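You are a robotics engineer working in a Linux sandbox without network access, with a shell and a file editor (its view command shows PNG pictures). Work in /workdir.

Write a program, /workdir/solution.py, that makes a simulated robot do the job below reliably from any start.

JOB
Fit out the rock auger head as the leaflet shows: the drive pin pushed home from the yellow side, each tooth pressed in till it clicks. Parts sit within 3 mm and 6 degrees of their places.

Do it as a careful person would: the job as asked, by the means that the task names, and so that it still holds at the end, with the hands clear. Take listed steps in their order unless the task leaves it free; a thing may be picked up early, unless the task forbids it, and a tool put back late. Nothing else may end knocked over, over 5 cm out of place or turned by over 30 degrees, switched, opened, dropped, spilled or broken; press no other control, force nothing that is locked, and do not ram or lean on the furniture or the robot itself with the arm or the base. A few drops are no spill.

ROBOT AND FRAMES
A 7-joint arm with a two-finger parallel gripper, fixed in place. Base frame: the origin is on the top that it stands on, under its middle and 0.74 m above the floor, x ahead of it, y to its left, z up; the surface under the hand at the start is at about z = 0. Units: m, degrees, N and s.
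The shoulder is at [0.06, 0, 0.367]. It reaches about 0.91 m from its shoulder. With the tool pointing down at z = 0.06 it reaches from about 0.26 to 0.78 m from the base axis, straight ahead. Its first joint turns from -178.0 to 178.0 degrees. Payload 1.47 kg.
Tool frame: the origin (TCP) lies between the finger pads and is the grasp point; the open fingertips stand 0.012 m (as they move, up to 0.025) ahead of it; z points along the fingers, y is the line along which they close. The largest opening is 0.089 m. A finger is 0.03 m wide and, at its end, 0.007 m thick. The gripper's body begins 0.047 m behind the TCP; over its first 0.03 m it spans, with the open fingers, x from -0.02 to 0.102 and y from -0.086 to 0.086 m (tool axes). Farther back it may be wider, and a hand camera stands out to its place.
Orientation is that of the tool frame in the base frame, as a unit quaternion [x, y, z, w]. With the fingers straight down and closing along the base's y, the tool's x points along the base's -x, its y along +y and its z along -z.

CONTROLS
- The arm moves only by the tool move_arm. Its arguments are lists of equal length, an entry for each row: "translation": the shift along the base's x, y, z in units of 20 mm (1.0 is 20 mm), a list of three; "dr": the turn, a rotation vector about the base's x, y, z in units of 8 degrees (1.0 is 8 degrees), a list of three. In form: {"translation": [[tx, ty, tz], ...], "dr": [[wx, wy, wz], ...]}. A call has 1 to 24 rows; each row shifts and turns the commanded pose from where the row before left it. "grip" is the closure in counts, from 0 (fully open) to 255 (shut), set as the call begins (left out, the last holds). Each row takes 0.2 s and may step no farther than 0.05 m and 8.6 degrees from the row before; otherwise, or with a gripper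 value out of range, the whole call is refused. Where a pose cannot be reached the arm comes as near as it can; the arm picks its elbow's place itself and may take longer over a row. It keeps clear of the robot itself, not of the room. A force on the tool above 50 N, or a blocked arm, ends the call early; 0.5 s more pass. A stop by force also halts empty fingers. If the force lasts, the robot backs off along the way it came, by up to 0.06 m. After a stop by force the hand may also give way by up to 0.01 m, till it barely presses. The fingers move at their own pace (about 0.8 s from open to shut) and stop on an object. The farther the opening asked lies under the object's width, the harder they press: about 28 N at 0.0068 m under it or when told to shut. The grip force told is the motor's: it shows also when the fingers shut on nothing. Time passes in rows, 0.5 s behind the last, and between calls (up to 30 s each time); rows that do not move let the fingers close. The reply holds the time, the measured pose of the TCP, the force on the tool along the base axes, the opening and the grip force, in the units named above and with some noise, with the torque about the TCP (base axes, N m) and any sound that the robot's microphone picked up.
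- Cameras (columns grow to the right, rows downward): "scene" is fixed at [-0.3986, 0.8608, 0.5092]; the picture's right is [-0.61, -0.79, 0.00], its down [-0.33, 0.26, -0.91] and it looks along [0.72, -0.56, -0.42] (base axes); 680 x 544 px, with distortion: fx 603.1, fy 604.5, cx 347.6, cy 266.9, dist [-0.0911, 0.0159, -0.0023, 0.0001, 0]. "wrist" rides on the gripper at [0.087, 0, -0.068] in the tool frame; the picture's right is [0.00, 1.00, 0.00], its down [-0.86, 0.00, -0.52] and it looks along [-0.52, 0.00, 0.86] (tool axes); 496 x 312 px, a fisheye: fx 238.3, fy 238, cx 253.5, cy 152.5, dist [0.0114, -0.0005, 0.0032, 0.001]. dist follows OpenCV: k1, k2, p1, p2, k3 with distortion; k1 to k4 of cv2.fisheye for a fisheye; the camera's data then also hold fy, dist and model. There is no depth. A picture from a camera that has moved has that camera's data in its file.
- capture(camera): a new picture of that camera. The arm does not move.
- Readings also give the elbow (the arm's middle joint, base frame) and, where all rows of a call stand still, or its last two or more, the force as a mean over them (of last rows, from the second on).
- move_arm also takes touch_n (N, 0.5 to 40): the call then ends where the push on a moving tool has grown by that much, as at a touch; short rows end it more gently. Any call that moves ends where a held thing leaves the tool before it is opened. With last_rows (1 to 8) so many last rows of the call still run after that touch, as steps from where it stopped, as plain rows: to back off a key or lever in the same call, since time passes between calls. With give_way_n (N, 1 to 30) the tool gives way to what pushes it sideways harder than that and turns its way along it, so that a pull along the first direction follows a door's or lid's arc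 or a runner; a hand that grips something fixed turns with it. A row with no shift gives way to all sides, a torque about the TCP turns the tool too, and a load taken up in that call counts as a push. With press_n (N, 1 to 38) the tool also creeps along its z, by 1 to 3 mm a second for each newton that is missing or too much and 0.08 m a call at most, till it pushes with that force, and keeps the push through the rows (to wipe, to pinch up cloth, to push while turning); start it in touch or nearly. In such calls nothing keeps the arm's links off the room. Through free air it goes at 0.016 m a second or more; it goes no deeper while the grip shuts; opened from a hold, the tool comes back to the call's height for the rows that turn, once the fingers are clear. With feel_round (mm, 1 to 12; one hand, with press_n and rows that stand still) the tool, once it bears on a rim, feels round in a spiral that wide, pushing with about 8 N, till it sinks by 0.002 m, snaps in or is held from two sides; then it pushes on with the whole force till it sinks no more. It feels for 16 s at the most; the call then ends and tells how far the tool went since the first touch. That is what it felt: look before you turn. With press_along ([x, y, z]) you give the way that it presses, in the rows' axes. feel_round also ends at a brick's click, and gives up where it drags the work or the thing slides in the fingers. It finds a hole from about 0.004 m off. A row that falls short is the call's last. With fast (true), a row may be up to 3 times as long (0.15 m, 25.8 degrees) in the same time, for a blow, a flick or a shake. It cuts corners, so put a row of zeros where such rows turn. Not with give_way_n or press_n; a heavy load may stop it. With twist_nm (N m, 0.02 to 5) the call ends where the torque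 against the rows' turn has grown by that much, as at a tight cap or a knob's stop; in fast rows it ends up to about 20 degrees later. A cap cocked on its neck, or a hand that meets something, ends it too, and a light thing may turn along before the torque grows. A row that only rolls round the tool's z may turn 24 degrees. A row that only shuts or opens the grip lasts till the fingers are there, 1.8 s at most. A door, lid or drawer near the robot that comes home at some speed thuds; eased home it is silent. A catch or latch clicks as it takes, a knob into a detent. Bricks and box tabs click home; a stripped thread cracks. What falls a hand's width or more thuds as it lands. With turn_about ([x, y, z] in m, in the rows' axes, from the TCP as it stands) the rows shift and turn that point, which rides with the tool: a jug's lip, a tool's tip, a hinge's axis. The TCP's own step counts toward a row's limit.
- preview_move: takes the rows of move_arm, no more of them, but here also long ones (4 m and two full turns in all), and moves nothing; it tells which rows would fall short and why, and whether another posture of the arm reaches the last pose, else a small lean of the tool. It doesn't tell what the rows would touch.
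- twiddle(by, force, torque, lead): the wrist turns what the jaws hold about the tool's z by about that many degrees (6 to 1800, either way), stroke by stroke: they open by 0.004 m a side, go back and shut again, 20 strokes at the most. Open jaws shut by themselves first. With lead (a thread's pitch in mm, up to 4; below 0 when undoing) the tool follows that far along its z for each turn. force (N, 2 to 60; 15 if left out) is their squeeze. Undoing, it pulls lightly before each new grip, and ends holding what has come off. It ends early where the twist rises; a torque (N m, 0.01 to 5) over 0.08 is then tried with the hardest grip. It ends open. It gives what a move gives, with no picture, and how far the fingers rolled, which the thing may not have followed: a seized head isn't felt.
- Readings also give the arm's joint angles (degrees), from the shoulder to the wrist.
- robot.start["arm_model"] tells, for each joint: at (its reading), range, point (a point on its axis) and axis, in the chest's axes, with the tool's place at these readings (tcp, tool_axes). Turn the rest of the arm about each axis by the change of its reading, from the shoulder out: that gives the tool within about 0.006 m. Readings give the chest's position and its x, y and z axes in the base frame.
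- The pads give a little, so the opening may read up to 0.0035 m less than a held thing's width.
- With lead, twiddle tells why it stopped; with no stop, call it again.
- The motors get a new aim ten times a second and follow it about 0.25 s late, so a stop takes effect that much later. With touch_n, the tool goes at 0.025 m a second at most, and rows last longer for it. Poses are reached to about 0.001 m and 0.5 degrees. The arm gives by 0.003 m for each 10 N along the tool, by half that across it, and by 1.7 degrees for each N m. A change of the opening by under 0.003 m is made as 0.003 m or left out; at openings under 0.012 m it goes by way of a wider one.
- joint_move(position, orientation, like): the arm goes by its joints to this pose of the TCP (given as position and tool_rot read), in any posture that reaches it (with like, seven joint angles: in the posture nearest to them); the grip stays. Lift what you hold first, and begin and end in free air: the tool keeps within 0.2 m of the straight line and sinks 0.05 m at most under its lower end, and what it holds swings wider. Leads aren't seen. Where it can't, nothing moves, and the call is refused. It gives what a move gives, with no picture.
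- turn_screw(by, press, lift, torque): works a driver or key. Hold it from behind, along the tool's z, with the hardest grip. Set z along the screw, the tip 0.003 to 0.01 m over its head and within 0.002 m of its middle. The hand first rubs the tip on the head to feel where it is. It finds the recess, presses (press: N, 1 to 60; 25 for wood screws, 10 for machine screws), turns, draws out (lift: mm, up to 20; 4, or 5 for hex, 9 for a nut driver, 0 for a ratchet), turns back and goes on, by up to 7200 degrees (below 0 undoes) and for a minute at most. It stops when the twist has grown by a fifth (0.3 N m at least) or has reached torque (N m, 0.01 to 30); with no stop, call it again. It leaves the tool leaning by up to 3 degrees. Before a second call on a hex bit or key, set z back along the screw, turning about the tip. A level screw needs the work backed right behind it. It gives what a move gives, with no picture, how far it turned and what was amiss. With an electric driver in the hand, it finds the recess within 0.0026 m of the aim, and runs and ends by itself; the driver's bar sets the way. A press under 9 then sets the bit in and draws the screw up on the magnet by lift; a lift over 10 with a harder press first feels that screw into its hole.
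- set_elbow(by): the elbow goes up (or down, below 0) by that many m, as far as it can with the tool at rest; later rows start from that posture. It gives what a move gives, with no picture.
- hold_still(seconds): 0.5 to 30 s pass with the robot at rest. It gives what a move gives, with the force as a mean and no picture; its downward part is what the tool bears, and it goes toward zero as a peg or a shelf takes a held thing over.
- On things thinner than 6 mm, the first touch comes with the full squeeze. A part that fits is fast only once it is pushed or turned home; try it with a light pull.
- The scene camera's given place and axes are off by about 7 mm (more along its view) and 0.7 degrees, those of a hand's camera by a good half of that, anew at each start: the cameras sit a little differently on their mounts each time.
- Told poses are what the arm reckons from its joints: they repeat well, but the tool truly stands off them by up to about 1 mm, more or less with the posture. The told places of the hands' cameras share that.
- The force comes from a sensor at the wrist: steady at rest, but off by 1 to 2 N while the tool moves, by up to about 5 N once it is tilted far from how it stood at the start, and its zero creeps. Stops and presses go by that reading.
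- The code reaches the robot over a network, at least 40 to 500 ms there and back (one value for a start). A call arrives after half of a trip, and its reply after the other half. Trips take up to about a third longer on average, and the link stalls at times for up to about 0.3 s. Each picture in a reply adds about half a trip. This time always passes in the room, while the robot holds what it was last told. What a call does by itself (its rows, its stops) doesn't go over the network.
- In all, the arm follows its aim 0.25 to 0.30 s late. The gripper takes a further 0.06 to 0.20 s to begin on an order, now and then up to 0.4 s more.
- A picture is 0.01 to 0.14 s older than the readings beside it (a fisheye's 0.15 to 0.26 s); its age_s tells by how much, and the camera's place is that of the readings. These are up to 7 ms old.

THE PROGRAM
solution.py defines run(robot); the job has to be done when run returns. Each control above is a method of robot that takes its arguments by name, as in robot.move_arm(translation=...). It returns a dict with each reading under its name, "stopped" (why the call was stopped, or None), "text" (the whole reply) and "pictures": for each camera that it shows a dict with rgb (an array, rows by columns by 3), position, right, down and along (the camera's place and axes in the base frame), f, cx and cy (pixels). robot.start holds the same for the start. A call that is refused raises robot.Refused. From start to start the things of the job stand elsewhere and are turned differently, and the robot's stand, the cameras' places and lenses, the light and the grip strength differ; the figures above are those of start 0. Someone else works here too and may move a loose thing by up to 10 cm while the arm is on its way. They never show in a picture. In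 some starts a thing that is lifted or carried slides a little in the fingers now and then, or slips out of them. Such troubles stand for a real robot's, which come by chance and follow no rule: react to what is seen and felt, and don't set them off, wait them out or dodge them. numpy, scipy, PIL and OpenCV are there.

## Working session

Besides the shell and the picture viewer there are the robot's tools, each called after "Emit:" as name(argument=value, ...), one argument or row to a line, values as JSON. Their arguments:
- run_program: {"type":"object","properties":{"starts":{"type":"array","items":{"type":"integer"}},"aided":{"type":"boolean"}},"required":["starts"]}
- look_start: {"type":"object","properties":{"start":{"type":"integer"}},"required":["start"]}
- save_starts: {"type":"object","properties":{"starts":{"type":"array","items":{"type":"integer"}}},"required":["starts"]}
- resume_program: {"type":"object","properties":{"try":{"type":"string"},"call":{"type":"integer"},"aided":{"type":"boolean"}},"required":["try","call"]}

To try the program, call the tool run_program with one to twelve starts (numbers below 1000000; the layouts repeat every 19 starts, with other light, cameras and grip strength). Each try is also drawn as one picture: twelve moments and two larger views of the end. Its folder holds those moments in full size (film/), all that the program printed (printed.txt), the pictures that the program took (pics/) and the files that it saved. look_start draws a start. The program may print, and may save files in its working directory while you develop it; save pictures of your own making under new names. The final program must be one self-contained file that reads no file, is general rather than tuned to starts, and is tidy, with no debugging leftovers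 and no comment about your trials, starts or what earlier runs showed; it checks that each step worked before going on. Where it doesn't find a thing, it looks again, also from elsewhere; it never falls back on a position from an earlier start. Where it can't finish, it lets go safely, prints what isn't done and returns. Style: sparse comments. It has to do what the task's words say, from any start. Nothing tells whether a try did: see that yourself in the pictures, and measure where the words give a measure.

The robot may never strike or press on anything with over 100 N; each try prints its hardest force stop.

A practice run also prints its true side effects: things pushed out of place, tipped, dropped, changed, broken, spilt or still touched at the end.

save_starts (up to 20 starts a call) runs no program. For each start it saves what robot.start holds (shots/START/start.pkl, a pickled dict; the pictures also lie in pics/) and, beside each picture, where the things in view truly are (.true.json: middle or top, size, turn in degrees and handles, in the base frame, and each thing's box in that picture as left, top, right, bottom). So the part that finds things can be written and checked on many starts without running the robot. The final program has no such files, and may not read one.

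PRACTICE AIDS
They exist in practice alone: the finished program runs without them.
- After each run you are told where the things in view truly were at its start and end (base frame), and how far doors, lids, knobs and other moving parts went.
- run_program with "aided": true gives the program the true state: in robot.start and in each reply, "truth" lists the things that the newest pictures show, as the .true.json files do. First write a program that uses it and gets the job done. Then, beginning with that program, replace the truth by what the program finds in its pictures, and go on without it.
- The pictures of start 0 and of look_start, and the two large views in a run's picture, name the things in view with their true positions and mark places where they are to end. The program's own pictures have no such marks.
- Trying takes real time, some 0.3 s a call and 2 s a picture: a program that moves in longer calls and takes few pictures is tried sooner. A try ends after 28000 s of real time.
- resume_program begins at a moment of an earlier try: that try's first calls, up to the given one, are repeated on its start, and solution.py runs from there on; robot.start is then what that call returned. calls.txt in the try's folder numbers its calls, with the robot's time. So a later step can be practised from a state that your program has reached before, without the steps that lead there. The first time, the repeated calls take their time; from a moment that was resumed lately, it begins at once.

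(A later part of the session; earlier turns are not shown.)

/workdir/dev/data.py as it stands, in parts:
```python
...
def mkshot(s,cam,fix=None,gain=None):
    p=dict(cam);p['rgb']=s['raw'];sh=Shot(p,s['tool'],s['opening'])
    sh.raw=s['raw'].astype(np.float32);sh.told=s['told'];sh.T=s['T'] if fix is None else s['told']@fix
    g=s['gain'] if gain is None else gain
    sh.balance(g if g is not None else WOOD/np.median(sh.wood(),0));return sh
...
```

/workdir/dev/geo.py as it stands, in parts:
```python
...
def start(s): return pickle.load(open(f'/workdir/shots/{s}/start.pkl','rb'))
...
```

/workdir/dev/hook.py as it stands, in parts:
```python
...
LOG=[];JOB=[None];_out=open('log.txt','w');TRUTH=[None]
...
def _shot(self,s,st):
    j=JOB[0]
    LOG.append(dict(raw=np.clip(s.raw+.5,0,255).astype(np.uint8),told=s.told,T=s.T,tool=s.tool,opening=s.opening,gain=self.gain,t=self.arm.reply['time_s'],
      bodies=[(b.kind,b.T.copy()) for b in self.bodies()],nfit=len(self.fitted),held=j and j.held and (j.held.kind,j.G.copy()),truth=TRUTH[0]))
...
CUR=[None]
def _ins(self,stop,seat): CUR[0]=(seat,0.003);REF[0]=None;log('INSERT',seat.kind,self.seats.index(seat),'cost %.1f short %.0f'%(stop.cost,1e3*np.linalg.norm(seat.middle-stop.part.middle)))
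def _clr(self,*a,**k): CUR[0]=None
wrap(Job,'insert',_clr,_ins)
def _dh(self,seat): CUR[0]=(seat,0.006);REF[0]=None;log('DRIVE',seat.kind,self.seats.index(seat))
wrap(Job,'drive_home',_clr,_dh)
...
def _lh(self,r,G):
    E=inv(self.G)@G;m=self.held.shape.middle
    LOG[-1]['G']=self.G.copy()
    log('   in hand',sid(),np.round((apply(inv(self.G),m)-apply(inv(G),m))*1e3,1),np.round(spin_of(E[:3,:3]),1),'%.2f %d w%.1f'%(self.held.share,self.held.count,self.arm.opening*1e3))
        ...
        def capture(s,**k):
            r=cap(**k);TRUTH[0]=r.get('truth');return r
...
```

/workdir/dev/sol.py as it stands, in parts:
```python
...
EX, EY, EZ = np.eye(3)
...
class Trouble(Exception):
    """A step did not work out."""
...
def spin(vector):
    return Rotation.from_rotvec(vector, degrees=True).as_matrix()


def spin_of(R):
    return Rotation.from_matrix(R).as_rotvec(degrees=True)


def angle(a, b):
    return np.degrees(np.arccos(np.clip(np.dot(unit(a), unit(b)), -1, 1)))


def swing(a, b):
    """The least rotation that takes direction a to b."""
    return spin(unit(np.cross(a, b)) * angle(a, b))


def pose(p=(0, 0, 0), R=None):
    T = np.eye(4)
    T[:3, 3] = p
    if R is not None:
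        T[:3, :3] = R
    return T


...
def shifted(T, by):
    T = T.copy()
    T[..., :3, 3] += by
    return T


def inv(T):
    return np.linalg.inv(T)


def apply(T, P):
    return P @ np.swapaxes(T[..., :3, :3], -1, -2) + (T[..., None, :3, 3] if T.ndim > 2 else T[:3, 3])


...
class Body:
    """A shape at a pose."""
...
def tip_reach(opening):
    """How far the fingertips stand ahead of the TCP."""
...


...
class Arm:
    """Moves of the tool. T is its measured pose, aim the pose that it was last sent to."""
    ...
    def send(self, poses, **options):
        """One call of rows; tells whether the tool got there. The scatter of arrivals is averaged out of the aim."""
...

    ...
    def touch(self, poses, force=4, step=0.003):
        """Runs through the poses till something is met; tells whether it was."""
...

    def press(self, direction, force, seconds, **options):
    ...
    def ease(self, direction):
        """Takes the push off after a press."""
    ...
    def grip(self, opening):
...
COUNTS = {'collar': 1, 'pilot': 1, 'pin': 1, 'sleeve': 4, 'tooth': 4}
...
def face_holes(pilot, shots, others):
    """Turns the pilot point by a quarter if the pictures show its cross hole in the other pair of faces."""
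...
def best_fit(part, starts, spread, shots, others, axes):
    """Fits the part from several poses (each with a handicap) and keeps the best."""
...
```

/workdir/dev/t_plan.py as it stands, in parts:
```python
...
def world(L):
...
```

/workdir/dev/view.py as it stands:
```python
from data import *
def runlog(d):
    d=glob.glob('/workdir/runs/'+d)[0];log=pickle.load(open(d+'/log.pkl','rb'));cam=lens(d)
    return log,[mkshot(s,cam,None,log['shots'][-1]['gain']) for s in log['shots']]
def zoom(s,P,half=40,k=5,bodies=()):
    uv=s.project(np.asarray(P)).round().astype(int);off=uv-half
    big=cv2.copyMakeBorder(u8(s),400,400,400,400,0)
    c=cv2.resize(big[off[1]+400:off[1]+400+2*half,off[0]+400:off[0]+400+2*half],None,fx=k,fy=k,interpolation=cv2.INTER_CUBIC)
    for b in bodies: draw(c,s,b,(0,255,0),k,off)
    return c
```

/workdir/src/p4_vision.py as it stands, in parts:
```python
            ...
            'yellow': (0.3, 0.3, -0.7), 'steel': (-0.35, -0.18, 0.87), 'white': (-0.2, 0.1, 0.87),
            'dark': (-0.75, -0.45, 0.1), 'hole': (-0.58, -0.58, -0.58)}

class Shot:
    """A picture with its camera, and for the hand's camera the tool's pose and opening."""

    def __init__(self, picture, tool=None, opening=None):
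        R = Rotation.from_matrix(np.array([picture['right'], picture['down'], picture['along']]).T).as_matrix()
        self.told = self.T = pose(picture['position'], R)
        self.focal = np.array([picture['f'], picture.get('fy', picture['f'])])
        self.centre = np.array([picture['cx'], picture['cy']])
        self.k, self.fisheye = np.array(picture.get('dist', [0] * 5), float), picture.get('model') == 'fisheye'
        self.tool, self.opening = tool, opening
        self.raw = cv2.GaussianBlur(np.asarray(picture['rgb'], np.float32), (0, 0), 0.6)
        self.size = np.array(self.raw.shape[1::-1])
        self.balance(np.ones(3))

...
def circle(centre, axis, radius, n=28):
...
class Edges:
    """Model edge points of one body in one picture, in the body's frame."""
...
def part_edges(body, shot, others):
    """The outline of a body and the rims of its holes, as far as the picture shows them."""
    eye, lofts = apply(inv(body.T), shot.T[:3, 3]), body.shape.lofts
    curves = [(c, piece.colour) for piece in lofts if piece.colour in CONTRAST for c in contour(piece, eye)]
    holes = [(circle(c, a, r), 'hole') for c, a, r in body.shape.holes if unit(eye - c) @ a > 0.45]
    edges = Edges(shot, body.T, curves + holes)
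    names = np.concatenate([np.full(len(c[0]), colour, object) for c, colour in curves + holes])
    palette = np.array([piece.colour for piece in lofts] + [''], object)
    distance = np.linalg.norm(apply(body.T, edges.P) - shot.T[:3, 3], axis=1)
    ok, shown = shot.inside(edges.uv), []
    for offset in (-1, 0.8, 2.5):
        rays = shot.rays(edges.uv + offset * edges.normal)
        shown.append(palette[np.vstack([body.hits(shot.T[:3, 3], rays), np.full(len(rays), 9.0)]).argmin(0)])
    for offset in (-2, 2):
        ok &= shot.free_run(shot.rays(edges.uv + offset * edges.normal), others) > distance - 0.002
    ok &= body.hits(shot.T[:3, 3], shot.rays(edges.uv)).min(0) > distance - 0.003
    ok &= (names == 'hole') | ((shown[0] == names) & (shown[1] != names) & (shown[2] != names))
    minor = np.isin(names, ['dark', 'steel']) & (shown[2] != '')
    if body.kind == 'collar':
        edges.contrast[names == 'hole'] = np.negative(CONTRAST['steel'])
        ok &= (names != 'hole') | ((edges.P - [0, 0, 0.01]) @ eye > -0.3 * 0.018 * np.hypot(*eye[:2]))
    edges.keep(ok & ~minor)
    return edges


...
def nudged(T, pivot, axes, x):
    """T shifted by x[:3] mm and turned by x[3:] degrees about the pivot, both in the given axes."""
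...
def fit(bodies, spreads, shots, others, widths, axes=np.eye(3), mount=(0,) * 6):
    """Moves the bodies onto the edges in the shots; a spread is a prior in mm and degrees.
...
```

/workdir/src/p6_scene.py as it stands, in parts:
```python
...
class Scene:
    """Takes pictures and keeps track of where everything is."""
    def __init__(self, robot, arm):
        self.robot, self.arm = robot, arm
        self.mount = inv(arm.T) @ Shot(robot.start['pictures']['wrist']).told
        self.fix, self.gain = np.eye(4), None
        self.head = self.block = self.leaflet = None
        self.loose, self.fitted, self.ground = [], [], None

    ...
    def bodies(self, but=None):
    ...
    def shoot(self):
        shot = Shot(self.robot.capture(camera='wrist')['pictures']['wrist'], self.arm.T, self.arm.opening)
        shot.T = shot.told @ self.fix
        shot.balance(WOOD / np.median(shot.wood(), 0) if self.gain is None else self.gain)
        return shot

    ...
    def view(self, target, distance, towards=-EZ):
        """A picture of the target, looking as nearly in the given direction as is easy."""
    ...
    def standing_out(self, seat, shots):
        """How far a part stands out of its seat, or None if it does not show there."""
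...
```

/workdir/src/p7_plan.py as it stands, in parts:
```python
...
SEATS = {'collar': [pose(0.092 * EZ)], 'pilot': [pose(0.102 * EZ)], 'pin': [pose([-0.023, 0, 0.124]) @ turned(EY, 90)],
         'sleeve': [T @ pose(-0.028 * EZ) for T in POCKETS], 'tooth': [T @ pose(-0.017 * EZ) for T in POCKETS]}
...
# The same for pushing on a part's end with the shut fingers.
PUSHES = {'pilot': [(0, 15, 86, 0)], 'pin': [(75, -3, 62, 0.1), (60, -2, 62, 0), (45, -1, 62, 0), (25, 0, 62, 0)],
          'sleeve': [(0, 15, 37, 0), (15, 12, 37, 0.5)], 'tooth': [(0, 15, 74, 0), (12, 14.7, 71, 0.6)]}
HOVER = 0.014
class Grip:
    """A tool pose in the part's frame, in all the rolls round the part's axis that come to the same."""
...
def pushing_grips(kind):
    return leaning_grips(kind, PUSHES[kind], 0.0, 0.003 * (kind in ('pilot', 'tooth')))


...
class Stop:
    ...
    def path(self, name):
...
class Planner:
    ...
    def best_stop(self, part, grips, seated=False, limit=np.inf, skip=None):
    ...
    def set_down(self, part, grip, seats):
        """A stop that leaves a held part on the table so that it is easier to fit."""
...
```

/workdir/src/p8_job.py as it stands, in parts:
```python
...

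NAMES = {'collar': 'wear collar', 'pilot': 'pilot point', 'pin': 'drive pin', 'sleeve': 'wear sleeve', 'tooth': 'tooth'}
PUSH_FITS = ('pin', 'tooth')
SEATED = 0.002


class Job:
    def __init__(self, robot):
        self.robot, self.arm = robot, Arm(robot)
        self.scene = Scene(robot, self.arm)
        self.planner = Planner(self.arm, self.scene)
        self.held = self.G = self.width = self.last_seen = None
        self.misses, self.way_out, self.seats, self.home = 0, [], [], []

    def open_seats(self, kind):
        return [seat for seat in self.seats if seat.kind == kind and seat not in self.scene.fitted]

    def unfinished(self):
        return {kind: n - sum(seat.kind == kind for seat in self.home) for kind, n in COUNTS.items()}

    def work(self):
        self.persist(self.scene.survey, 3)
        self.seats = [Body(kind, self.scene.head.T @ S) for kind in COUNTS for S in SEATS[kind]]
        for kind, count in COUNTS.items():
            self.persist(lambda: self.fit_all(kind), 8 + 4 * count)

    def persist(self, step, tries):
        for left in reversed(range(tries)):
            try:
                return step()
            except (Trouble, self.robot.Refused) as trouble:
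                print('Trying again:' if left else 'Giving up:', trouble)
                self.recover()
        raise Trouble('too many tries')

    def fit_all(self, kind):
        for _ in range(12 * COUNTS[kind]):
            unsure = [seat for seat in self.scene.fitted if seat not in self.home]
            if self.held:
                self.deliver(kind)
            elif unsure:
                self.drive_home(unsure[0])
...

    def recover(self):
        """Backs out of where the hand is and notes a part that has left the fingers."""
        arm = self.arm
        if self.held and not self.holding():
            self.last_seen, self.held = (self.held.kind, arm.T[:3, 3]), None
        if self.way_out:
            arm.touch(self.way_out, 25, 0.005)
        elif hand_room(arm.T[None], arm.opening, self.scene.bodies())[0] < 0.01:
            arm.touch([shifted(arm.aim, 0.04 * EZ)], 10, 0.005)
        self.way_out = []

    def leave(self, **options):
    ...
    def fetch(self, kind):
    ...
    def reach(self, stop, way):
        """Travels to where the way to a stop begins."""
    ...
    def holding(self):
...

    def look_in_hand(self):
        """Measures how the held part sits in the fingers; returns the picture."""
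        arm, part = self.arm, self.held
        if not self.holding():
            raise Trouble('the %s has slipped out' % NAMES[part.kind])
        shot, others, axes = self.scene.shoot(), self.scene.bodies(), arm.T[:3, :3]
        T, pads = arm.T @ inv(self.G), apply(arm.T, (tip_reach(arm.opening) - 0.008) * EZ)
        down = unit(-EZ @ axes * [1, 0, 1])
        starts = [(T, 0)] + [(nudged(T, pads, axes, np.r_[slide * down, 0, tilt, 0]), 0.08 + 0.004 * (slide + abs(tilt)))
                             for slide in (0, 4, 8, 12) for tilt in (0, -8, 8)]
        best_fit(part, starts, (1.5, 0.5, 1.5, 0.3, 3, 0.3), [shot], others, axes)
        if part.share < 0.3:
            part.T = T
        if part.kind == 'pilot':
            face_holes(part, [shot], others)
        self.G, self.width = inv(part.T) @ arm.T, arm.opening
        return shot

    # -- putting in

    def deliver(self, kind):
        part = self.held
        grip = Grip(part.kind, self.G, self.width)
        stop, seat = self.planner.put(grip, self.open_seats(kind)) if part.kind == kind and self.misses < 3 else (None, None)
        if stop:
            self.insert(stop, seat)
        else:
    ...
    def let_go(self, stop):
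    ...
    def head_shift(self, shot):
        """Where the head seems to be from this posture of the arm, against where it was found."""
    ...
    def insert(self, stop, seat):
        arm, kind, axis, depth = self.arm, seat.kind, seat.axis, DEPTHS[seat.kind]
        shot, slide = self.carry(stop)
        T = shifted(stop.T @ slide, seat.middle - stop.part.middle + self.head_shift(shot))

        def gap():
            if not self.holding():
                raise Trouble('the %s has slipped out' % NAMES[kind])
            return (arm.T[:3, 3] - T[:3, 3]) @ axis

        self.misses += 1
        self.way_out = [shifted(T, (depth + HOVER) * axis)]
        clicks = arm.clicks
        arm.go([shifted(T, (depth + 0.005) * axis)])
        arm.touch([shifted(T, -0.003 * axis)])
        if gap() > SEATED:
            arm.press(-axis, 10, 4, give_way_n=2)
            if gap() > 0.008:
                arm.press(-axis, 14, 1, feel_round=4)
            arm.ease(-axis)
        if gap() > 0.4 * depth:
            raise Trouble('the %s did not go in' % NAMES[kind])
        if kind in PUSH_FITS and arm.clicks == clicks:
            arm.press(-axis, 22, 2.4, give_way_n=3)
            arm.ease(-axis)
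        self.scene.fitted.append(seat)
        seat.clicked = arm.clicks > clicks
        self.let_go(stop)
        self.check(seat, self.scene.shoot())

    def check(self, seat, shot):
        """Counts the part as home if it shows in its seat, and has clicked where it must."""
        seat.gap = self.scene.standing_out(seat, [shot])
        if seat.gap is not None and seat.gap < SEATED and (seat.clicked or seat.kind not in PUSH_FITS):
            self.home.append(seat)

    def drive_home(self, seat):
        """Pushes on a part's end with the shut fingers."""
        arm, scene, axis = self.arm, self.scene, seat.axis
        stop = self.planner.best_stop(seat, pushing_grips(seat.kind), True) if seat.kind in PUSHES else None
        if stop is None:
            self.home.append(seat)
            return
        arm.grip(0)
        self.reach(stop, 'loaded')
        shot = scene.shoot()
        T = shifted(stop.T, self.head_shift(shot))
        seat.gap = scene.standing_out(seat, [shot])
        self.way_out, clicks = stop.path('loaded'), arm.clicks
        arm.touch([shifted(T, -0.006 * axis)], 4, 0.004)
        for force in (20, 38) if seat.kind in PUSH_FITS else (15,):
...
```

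View /workdir/tmp/a.png

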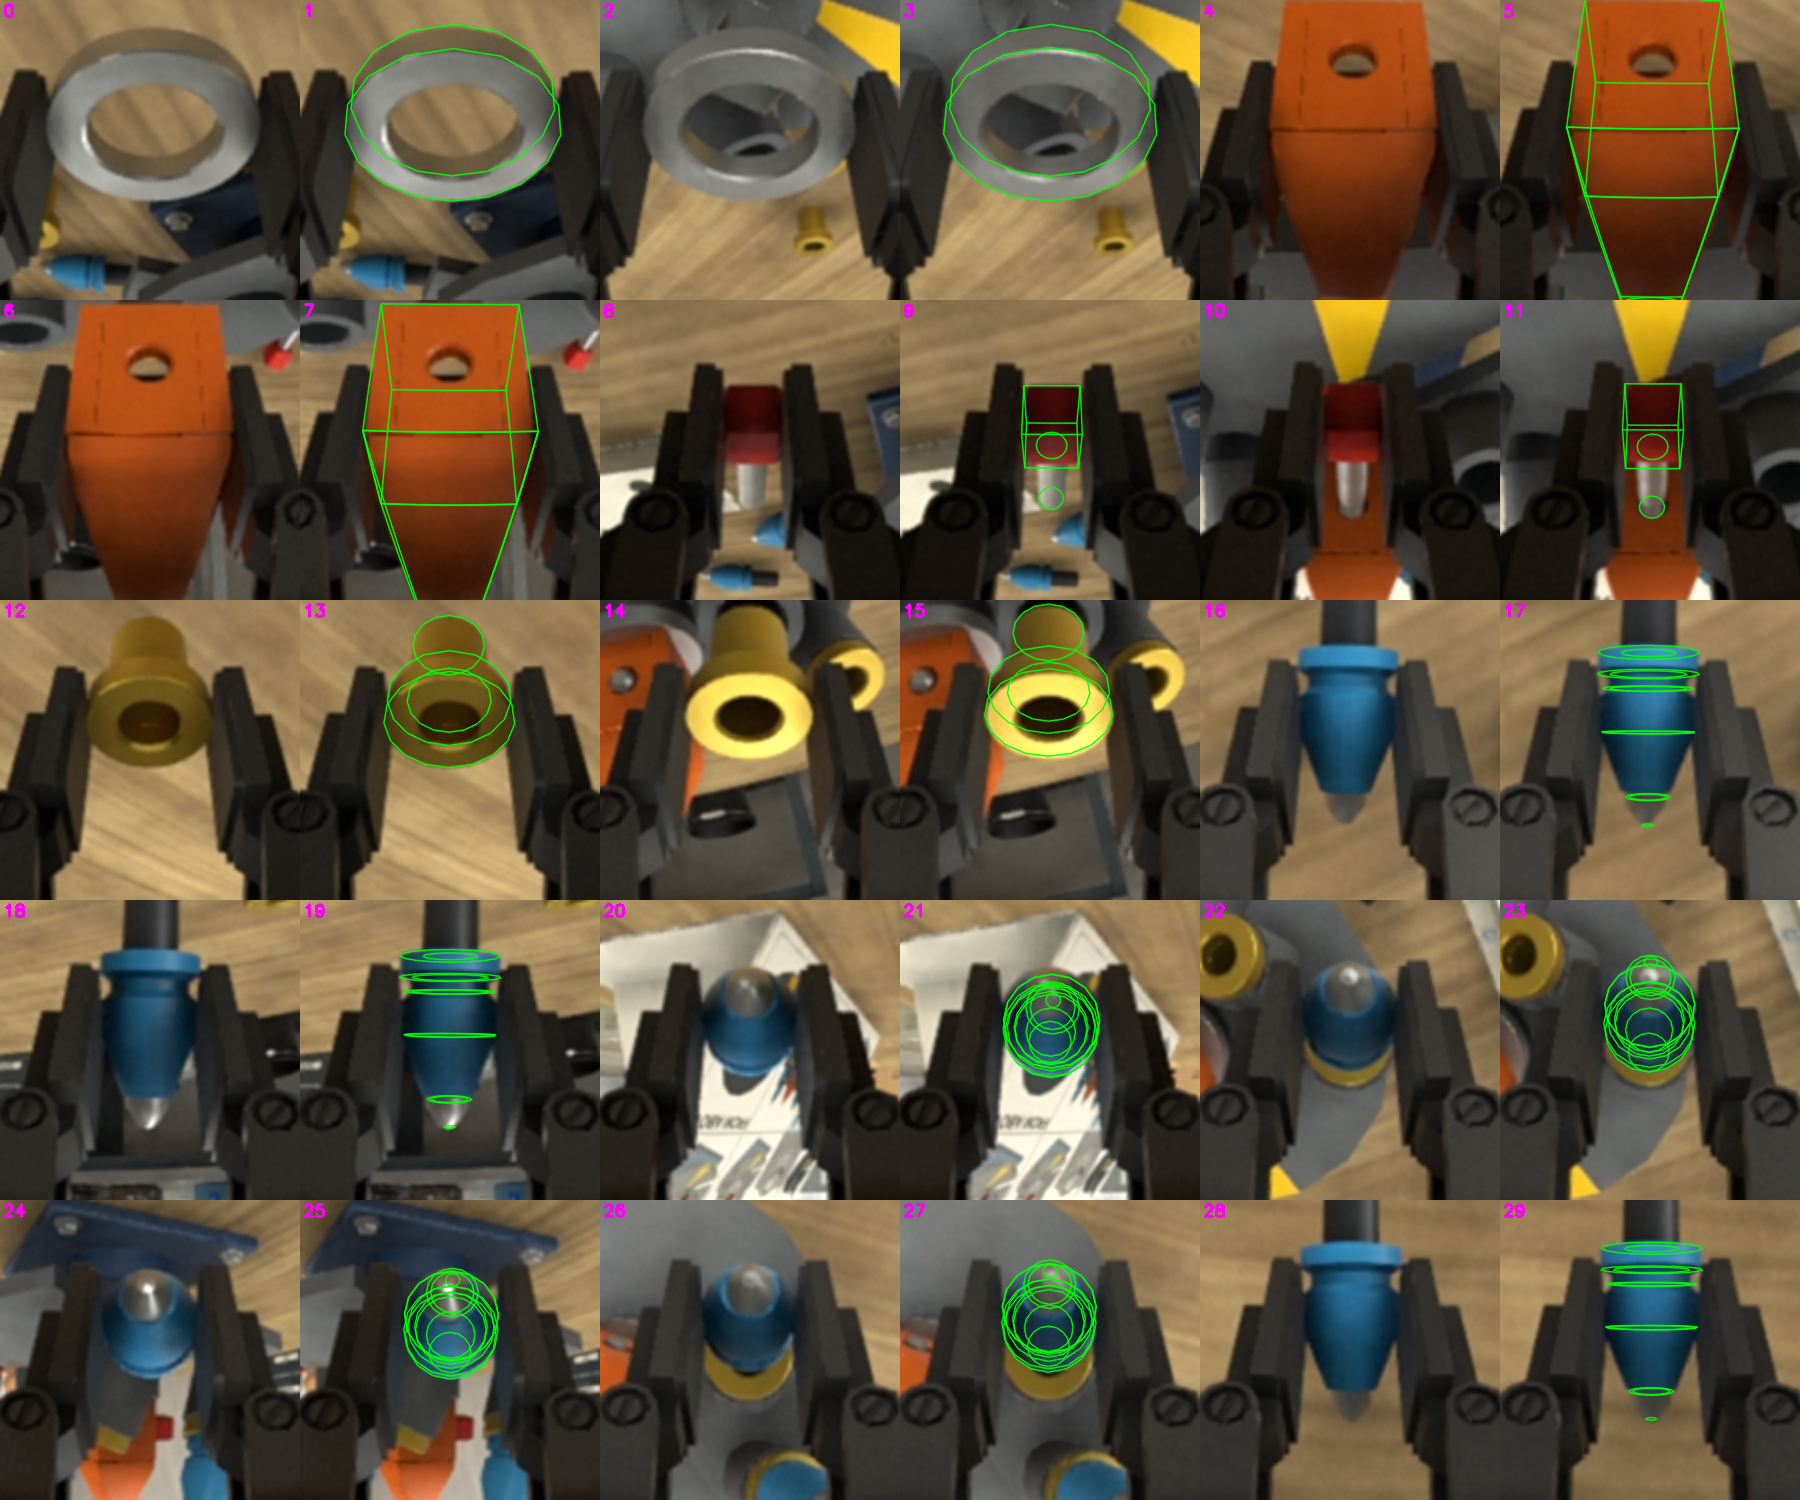

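```bash
cd /workdir/src; python3 - <<'E'
def sub(f,a,b,n=1):
    s=open(f).read(); assert s.count(a)>=1,(f,a); open(f,'w').write(s.replace(a,b) if n==0 else s.replace(a,b,n))
sub('p6_scene.py',"""        shot = Shot(self.robot.capture(camera='wrist')['pictures']['wrist'], self.arm.T, self.arm.opening)
        shot.T = shot.told @ self.fix
""","""        shot = Shot(self.robot.capture(camera='wrist')['pictures']['wrist'], self.arm.opening)
        shot.T, shot.tool = shot.told @ self.fix, shot.told @ inv(self.mount)
""")
sub('p4_vision.py',"def __init__(self, picture, tool=None, opening=None):","def __init__(self, picture, opening=None):")
sub('p4_vision.py',"self.tool, self.opening = tool, opening","self.tool, self.opening = None, opening")
sub('p4_vision.py',"""    edges = Edges(shot, body.T, curves + holes)
""","""    if body.kind == 'tooth' and angle(eye - 0.066 * EZ, EZ) < 25:
        holes.append((circle(0.066 * EZ, EZ, 0.005, 20), 'tip'))
    edges = Edges(shot, body.T, curves + holes)
""")
sub('p4_vision.py',"ok &= (names == 'hole') | ((shown","ok &= np.isin(names, ['hole', 'tip']) | ((shown")
sub('p4_vision.py',"'hole': (-0.58, -0.58, -0.58)}","'hole': (-0.58, -0.58, -0.58), 'tip': (0.8, 0, -0.6)}")
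sub('p7_plan.py',"PUSHES = {'pilot'","PUSHES = {'collar': [(0, 15, 10, 0)], 'pilot'")
sub('p7_plan.py',"0.003 * (kind in ('pilot', 'tooth')))","{'collar': 0.023, 'pilot': 0.003, 'tooth': 0.003}.get(kind, 0))")
sub('../dev/data.py',"sh=Shot(p,s['tool'],s['opening'])","sh=Shot(p,s['opening']);sh.tool=s['tool']")
s=open('p8_job.py').read()
a=s.index("NAMES =");b=s.index("    def recover(")
s=s[:a]+'''NAMES = {'collar': 'wear collar', 'pilot': 'pilot point', 'pin': 'drive pin', 'sleeve': 'wear sleeve', 'tooth': 'tooth'}
SEATED = 0.0025


class Seat(Body):
    """A part's place on the head, and what is known of the part in it."""
    clicked = home = False
    pushes = 0


class Job:
    def __init__(self, robot):
        self.robot, self.arm = robot, Arm(robot)
        self.scene = Scene(robot, self.arm)
        self.planner = Planner(self.arm, self.scene)
        self.held = self.G = self.width = self.last_seen = None
        self.misses, self.way_out, self.seats = 0, [], []

    def open_seats(self, kind):
        return [seat for seat in self.seats if seat.kind == kind and seat not in self.scene.fitted]

    def unfinished(self):
        left = {kind: n - sum(seat.kind == kind and seat.home for seat in self.seats) for kind, n in COUNTS.items()}
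        return ['%d x %s' % (n, NAMES[kind]) for kind, n in left.items() if n]

    def work(self):
        self.persist(self.scene.survey, 3)
        self.seats = [Seat(kind, self.scene.head.T @ S) for kind in COUNTS for S in SEATS[kind]]
        for _ in range(2):
            for kind, count in COUNTS.items():
                self.persist(lambda: self.fit_all(kind), 8 + 4 * count)
            if self.persist(self.inspect, 2):
                return

    def persist(self, step, tries):
        for _ in range(tries):
            try:
                return step()
            except (Trouble, self.robot.Refused) as trouble:
                print('Setback:', trouble)
                self.recover()
        raise Trouble('too many setbacks')

    def fit_all(self, kind):
        for _ in range(10 + 8 * COUNTS[kind]):
            unsure = [seat for seat in self.scene.fitted if not seat.home and seat.pushes < 4]
            if self.held:
                self.deliver(kind)
            elif unsure:
                self.drive_home(unsure[0])
            elif self.open_seats(kind):
                self.fetch(kind)
            else:
                return
        raise Trouble('no headway with the ' + NAMES[kind])

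    def inspect(self):
        """Looks at the finished head from three sides; the pilot point and the teeth vouch for what lies under them."""
        head = self.scene.head.T
        shots = [self.scene.view(head[:3, 3] + 0.13 * EZ, 0.26, -spin(EZ * a) @ head[:3, 0] - EZ) for a in (80, 0, -80)]
        for seat in self.seats:
            if seat.kind in ('pilot', 'pin', 'tooth') and seat.pushes < 4:
                gap = self.scene.standing_out(seat, shots)
                seat.home &= gap is not None and gap < SEATED
        return all(seat.home for seat in self.seats)

    def withdraw(self):
        """Sets down what is still held and takes the hand well clear."""
        for _ in range(4):
            try:
                if self.held:
                    self.set_down(self.planner.set_down(self.held, Grip(self.held.kind, self.G, self.width), []))
                if self.scene.head:
                    self.scene.view(self.scene.head.T[:3, 3], 0.45)
                return
            except (Trouble, self.robot.Refused):
                self.recover()

'''+s[b:]
a=s.index("    def look_in_hand(");b=s.index("    # -- putting in")
s=s[:a]+'''    def look_in_hand(self):
        """Measures how the held part sits in the fingers; returns the picture."""
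        part = self.held
        if not self.holding():
            raise Trouble('the %s has slipped out' % NAMES[part.kind])
        shot, others = self.scene.shoot(), self.scene.bodies()
        tool = shot.tool[:3, :3]
        axes = tool @ swing(EZ, -EZ @ tool * [1, 0, 1])
        part.T = T = shot.tool @ inv(self.G)
        fit([part], [(0.6, 0.4, 0.35, 0.2, 0.6, 0.2)], [shot], others, (4, 2.5, 1.5), axes)
        if part.share < 0.5 or np.linalg.norm(part.middle - apply(T, part.shape.middle)) > 0.0015:
            pads = apply(shot.tool, (tip_reach(shot.opening) - 0.008) * EZ)
            starts = [(nudged(T, pads, axes, np.array([0, 0, slide, 0, tilt, 0])), 0.06 + 0.004 * (abs(slide) + abs(tilt)))
                      for slide in (-4, 0, 4, 8, 12) for tilt in (0, -8, 8)]
            best_fit(part, [(part.T, 0)] + starts, (1, 0.4, 1, 0.2, 2.5, 0.2), [shot], others, axes)
        if part.share < 0.3:
            part.T = T
        if part.kind == 'pilot':
            face_holes(part, [shot], others)
        self.G, self.width = inv(part.T) @ shot.tool, shot.opening
        return shot

'''+s[b:]
a=s.index("        self.misses += 1")
s=s[:a]+'''        self.misses += 1
        self.way_out, clicks = [shifted(T, (depth + HOVER) * axis)], arm.clicks
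        arm.touch([shifted(T, -0.003 * axis)])
        if gap() > 0.004:
            arm.press(-axis, 10, 1.6 + 50 * min(gap(), 0.06), give_way_n=2)
            if gap() > 0.008:
                arm.press(-axis, 14, 1, feel_round=4)
            arm.ease(-axis)
        if gap() > 0.4 * depth:
            raise Trouble('the %s did not go in' % NAMES[kind])
        if kind == 'tooth' and arm.clicks == clicks:
            arm.press(-axis, 25, 2.4, give_way_n=4)
            arm.ease(-axis)
        self.scene.fitted.append(seat)
        seat.clicked, felt = arm.clicks > clicks, gap()
        self.let_go(stop)
        seen = self.scene.standing_out(seat, [self.scene.shoot()])
        if seen is not None and kind != 'pin':
            seat.home = seat.clicked if kind == 'tooth' else max(felt, seen) < SEATED

    def drive_home(self, seat):
        """Pushes on a part's end with the shut fingers, which also feel how deep it sits."""
        arm, scene, axis = self.arm, self.scene, seat.axis
        seat.pushes += 1
        stop = self.planner.best_stop(seat, pushing_grips(seat.kind), True)
        if stop is None:
            raise Trouble('the end of the %s cannot be reached' % NAMES[seat.kind])
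        arm.grip(0)
        self.reach(stop, 'loaded')
        T = shifted(stop.T, self.head_shift(scene.shoot()))
        self.way_out, clicks = stop.path('loaded'), arm.clicks
        if not arm.touch([shifted(T, -0.006 * axis)], 4, 0.004):
            scene.fitted.remove(seat)
            seat.clicked, self.last_seen = False, (seat.kind, seat.middle)
            raise Trouble('the %s is not in its seat' % NAMES[seat.kind])
        tight = seat.kind == 'tooth' and not seat.clicked
        arm.press(-axis, 38 if tight or seat.pushes > 1 else 20, 3, give_way_n=5)
        if tight and arm.clicks == clicks:
            arm.send([shifted(arm.aim, -d * axis) for d in (0.001, 0.002, 0.0025, 0.0025)])
        gap = (arm.T[:3, 3] - T[:3, 3]) @ axis
        arm.ease(-axis)
        self.leave()
        seat.clicked |= arm.clicks > clicks
        seat.home = (seat.clicked or gap < 0 < seat.pushes - 1) if seat.kind == 'tooth' else gap < SEATED


def run(robot):
    job = Job(robot)
    try:
        job.work()
    except Trouble as trouble:
        print('Stopped:', trouble)
    job.withdraw()
    print('Not done: ' + ', '.join(job.unfinished()) if job.unfinished() else 'The auger head is fitted out.')
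'''
open('p8_job.py','w').write(s)
sub('../dev/hook.py',"def _clr(self,*a,**k): CUR[0]=None","def _clr(self,*a,**k):\n    if len(a)>2: log('   home',a[-1].home)\n    CUR[0]=None")
sub('../dev/hook.py',"LOG[-1]['G']=self.G.copy()","LOG[-1]['G']=self.G.copy();LOG[-1]['G0']=G")
E
cd ../dev; ./mk.sh; cat > t_push.py <<'E'
from t_plan import *
for L in range(19):
    arm,sc,pl=world(L);sc.loose=[];out=[]
    for kind in COUNTS:
        seats=[Body(kind,sc.head.T@S) for S in SEATS[kind]];sc.fitted+=seats
        st=[pl.best_stop(s,pushing_grips(kind),True) for s in seats]
        out.append(kind+' '+' '.join('--' if s is None else '%.1f'%s.cost for s in st))
    print(L,' | '.join(out))
E
python3 t_push.py; python3 - <<'E'
from view import *
log,S=runlog('012_start15')
M=[inv(s['tool'])@s['told'] for s in log['shots']]
st=geo.start(15);import types
arm=Arm(types.SimpleNamespace(start=st));m=inv(arm.T)@Shot(st['pictures']['wrist']).told
E=np.array([np.r_[(x[:3,3]-m[:3,3])*1e3,spin_of(x[:3,:3]@m[:3,:3].T)] for x in M]);print(E.mean(0),E.std(0),np.abs(E).max(0));print(st['pictures']['wrist']['along'],m)
E
```

```text
0 collar -- | pilot 0.0 | pin 0.2 | sleeve 0.2 0.1 0.1 0.1 | tooth 0.1 0.1 0.1 0.1
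1 collar -- | pilot 0.0 | pin 0.2 | sleeve 0.3 0.1 0.1 0.1 | tooth 0.2 0.1 0.1 0.1
2 collar -- | pilot 0.0 | pin 0.2 | sleeve 0.1 0.5 0.1 0.1 | tooth 0.1 0.6 0.1 0.1
3 collar -- | pilot 0.0 | pin 0.2 | sleeve 0.2 0.1 0.1 0.1 | tooth 0.1 0.1 0.1 0.1
4 collar -- | pilot 0.0 | pin 0.2 | sleeve 0.2 0.1 0.1 0.1 | tooth 0.1 0.1 0.1 0.1
5 collar -- | pilot 0.0 | pin 0.2 | sleeve 0.1 0.1 0.1 0.6 | tooth 0.1 0.1 0.1 0.5
6 collar -- | pilot 0.0 | pin 0.2 | sleeve 0.4 0.1 0.1 0.1 | tooth 0.2 0.1 0.1 0.1
7 collar -- | pilot 0.0 | pin 0.2 | sleeve 0.3 0.1 0.1 0.1 | tooth 0.2 0.1 0.1 0.1
8 collar -- | pilot 0.0 | pin 0.2 | sleeve 0.2 0.1 0.1 0.1 | tooth 0.1 0.1 0.1 0.1
9 collar -- | pilot 0.0 | pin 0.2 | sleeve 0.3 0.1 0.1 0.1 | tooth 0.2 0.1 0.1 0.1
10 collar -- | pilot 0.0 | pin 0.2 | sleeve 0.1 0.5 0.1 0.1 | tooth 0.1 0.9 0.1 0.1
11 collar -- | pilot 0.0 | pin 0.2 | sleeve 0.1 0.1 0.1 0.1 | tooth 0.1 0.1 0.1 0.1
12 collar -- | pilot 0.0 | pin 0.2 | sleeve 0.1 0.1 0.1 0.5 | tooth 0.1 0.1 0.1 0.6
13 collar -- | pilot 0.0 | pin 0.2 | sleeve 0.1 0.4 0.1 0.5 | tooth 0.1 0.2 0.1 0.6
14 collar -- | pilot 0.0 | pin 0.2 | sleeve 0.1 0.1 0.1 0.1 | tooth 0.1 0.1 0.1 0.1
15 collar -- | pilot 0.0 | pin 0.2 | sleeve 0.1 0.1 0.1 0.1 | tooth 0.1 0.1 0.1 0.1
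16 collar -- | pilot 0.0 | pin 0.2 | sleeve 0.1 0.1 0.1 0.5 | tooth 0.1 0.1 0.1 0.3
17 collar -- | pilot 0.0 | pin 0.2 | sleeve 0.1 0.5 0.1 0.1 | tooth 0.1 0.6 0.1 0.1
18 collar -- | pilot 0.0 | pin 0.2 | sleeve 0.1 0.1 0.1 0.1 | tooth 0.1 0.1 0.1 0.1
[ 0.75  0.53 -0.17  0.1   0.05  0.02] [0.69 0.49 0.39 0.05 0.06 0.05] [1.87 1.62 1.17 0.21 0.2  0.15]
[ 0.52  0.   -0.86] [[ 0.   -0.86 -0.52  0.09]
 [ 1.    0.    0.   -0.  ]
 [-0.   -0.52  0.86 -0.07]
 [ 0.    0.    0.    1.  ]]
```

```bash
cd /workdir/dev; python3 - <<'E'
from view import *
log,S=runlog('012_start15')
M=[inv(s['tool'])@s['told'] for s in log['shots']]
st=geo.start(15);import types
arm=Arm(types.SimpleNamespace(start=st));m=inv(arm.T)@Shot(st['pictures']['wrist']).told
print({k:(v.tolist() if hasattr(v,'tolist') else v) for k,v in st['pictures']['wrist'].items() if k!='rgb'}, st['position'],st['tool_rot'],m[:3,3]*1e3)
for i,x in enumerate(M[:24]):
    s=log['shots'][i];print(i,x[:3,3]*1e3,(s['told'][:3,3]-apply(s['tool'],m[:3,3]))*1e3,s['tool'][:3,3],s['tool'][:3,0])
E
cat $(ls /workdir/runs/012_start15/pics/*wrist.json | sed -n 9p)
```

```text
{'position': [0.1021, 0.4103, 0.3923], 'right': [-0.0011, 1.0, 0.0018], 'down': [0.8564, 0.0, 0.5162], 'along': [0.5162, 0.002, -0.8564], 'f': 238.3, 'cx': 253.5, 'cy': 152.5, 'fy': 238.0, 'dist': [0.0114, -0.0005, 0.0032, 0.001], 'model': 'fisheye', 'age_s': 0.23} [0.1879, 0.4109, 0.3247] [0.0, 1.0, 0.0, -0.001] [ 85.94  -0.6  -67.43]
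0 [ 86.67   0.65 -67.51] [ 1.41 -0.07  0.37] [0.51 0.11 0.4 ] [0.46 0.8  0.39]
1 [ 86.35   0.64 -67.8 ] [ 1.19 -0.42  0.5 ] [0.65 0.32 0.35] [0.46 0.79 0.39]
2 [ 86.05   0.88 -68.21] [ 1.48 -0.19  0.76] [ 0.34 -0.03  0.35] [-0.    0.92  0.39]
3 [ 85.43  -0.05 -67.83] [0.69 0.28 0.41] [0.54 0.17 0.21] [-0.9   0.43 -0.  ]
4 [ 86.74   0.52 -67.71] [1.36 0.24 0.28] [0.54 0.17 0.21] [0.43 0.9  0.  ]
5 [ 87.3    0.07 -67.43] [ 0.94 -1.19  0.  ] [0.54 0.17 0.21] [ 0.9  -0.43 -0.  ]
6 [ 86.54  -0.72 -67.75] [-0.16 -0.6   0.33] [0.54 0.17 0.21] [-0.43 -0.9   0.  ]
7 [ 87.04   1.02 -67.93] [ 1.59 -1.14  0.5 ] [0.68 0.32 0.1 ] [ 0.94  0.34 -0.  ]
8 [ 87.08   0.4  -68.6 ] [ 1.41 -0.55  1.17] [0.68 0.32 0.1 ] [0.94 0.34 0.  ]
9 [ 86.19  -0.76 -67.79] [ 0.09 -0.28  0.36] [0.54 0.17 0.18] [-0.25 -0.97  0.01]
10 [ 86.78  -0.98 -67.15] [ 0.14 -0.92 -0.26] [0.54 0.17 0.17] [-0.26 -0.97  0.03]
11 [ 87.81   0.45 -68.46] [ 1.88 -1.37  0.5 ] [0.3  0.1  0.12] [ 0.95 -0.16 -0.26]
12 [ 87.57   0.3  -67.54] [ 1.46 -1.13 -0.32] [0.3  0.1  0.13] [ 0.95 -0.15 -0.26]
13 [ 86.94  -0.57 -68.11] [ 0.78 -0.82  0.46] [0.54 0.17 0.2 ] [ 0.69 -0.69 -0.21]
14 [ 87.25  -0.37 -67.56] [ 0.72 -1.12 -0.14] [0.55 0.16 0.21] [ 0.66 -0.72 -0.21]
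15 [ 87.47  -0.11 -67.6 ] [ 0.74 -1.43  0.17] [0.54 0.17 0.26] [ 0.71 -0.71  0.  ]
16 [ 85.82   0.19 -67.76] [0.74 0.27 0.34] [0.34 0.23 0.11] [-0.42  0.9  -0.14]
17 [ 86.14   0.36 -67.61] [0.77 0.62 0.15] [0.34 0.23 0.11] [-0.43  0.89 -0.14]
18 [ 85.62   0.31 -67.05] [ 0.92  0.37 -0.3 ] [0.47 0.24 0.14] [-0.69  0.69 -0.24]
19 [ 85.54   0.47 -67.48] [1.03 0.5  0.12] [0.48 0.23 0.18] [-0.71  0.69 -0.16]
20 [ 85.68  -0.08 -67.61] [0.51 0.22 0.25] [0.46 0.25 0.14] [-0.68  0.69 -0.26]
21 [ 85.63  -0.31 -67.54] [0.31 0.29 0.12] [0.43 0.4  0.13] [-1.  0. -0.]
22 [ 85.93  -0.71 -67.65] [ 0.01 -0.11  0.22] [0.43 0.4  0.13] [-1.  0. -0.]
23 [ 85.81   0.46 -67.69] [0.99 0.38 0.29] [0.6  0.24 0.18] [-0.36  0.87 -0.35]
{"position": [0.7616, 0.3487, 0.1717], "right": [0.3412, -0.94, 0.0002], "down": [-0.8047, -0.2919, 0.517], "along": [-0.4859, -0.1765, -0.856], "f": 238.3, "cx": 253.5, "cy": 152.5, "fy": 238.0, "dist": [0.0114, -0.0005, 0.0032, 0.001], "model": "fisheye", "age_s": 0.234}
```

```bash
cd /workdir/dev; python3 - <<'E'
from view import *
for name in ('012_start15','009_start15'):
    log,S=runlog(name)
    T=np.array([s['tool'] for s in log['shots']]);C=np.array([s['told'] for s in log['shots']])
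    y=((C[:,:3,3]-T[:,:3,3])*1e3).ravel()
    def reg(cols,nm):
        A=np.concatenate(cols,2).reshape(len(y),-1);x=np.linalg.lstsq(A,y,rcond=None)[0];r=(y-A@x).reshape(-1,3);print(nm,x,r.std(0))
    R=T[:,:3,:3];I=np.tile(np.eye(3),(len(T),1,1));Rc=C[:,:3,:3]
    reg([R],'tool');reg([R,I],'tool+base');reg([Rc,I],'cam+base')
    p=T[:,:3,3]-[.5,.15,.15]
    reg([Rc,I]+[I*p[:,k,None,None] for k in range(3)],'cam+base+lin')
    print(np.array([spin_of(c[:3,:3]@(t[:3,:3]@spin([0,-31.08,0])@spin([0,0,90])).T) for c,t in zip(C,T)]).std(0))
E
```

```text
tool [ 86.69  -0.07 -67.59] [0.25 0.24 0.25]
tool+base [ 86.54  -0.   -67.55   0.74  -0.43   0.1 ] [0.22 0.22 0.24]
cam+base [   0.07  -39.12 -102.61    0.74   -0.36    0.05] [0.21 0.2  0.24]
cam+base+lin [   0.08  -39.11 -102.65    0.75   -0.36    0.05   -0.17    0.47    0.82   -0.03   -0.08   -0.3    -0.28    0.46   -0.37] [0.21 0.19 0.22]
[0.06 0.05 0.05]
tool [ 86.77   0.25 -67.66] [0.24 0.27 0.17]
tool+base [ 86.56   0.05 -67.7    0.75  -0.34  -0.02] [0.17 0.18 0.16]
cam+base [   0.1   -39.07 -102.71    0.75   -0.31   -0.04] [0.17 0.17 0.16]
cam+base+lin [   0.08  -39.06 -102.73    0.74   -0.31   -0.04   -0.28   -0.11    0.05    0.12   -0.17   -0.36    0.36    0.1    -0.35] [0.16 0.16 0.15]
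[0.06 0.06 0.04]
```

```bash
cd /workdir/src; python3 - <<'E'
def sub(f,a,b,n=1):
    s=open(f).read(); assert s.count(a)>=1,(f,a); open(f,'w').write(s.replace(a,b) if n==0 else s.replace(a,b,n))
sub('p6_scene.py',"""        shot.T, shot.tool = shot.told @ self.fix, shot.told @ inv(self.mount)
""","""        shot.tool = pose(self.arm.T[:3, 3], shot.T[:3, :3] @ self.mount[:3, :3].T)
        shot.T = shot.tool @ self.mount @ self.fix
""")
sub('p6_scene.py',"Shot(robot.start['pictures']['wrist']).told","Shot(robot.start['pictures']['wrist']).T")
sub('p4_vision.py',"self.told = self.T = pose","self.T = pose")
sub('p7_plan.py',"'collar': 0.023","'collar': 0.027")
sub('../dev/hook.py',"told=s.told,","told=s.tool@self.mount,")
E
cd ../dev; ./mk.sh; sed -i 's/range(19)/range(2)/' t_push.py; python3 t_push.py
```

```text
0 collar -- | pilot 0.0 | pin 0.2 | sleeve 0.2 0.1 0.1 0.1 | tooth 0.1 0.1 0.1 0.1
1 collar -- | pilot 0.0 | pin 0.2 | sleeve 0.3 0.1 0.1 0.1 | tooth 0.2 0.1 0.1 0.1
```

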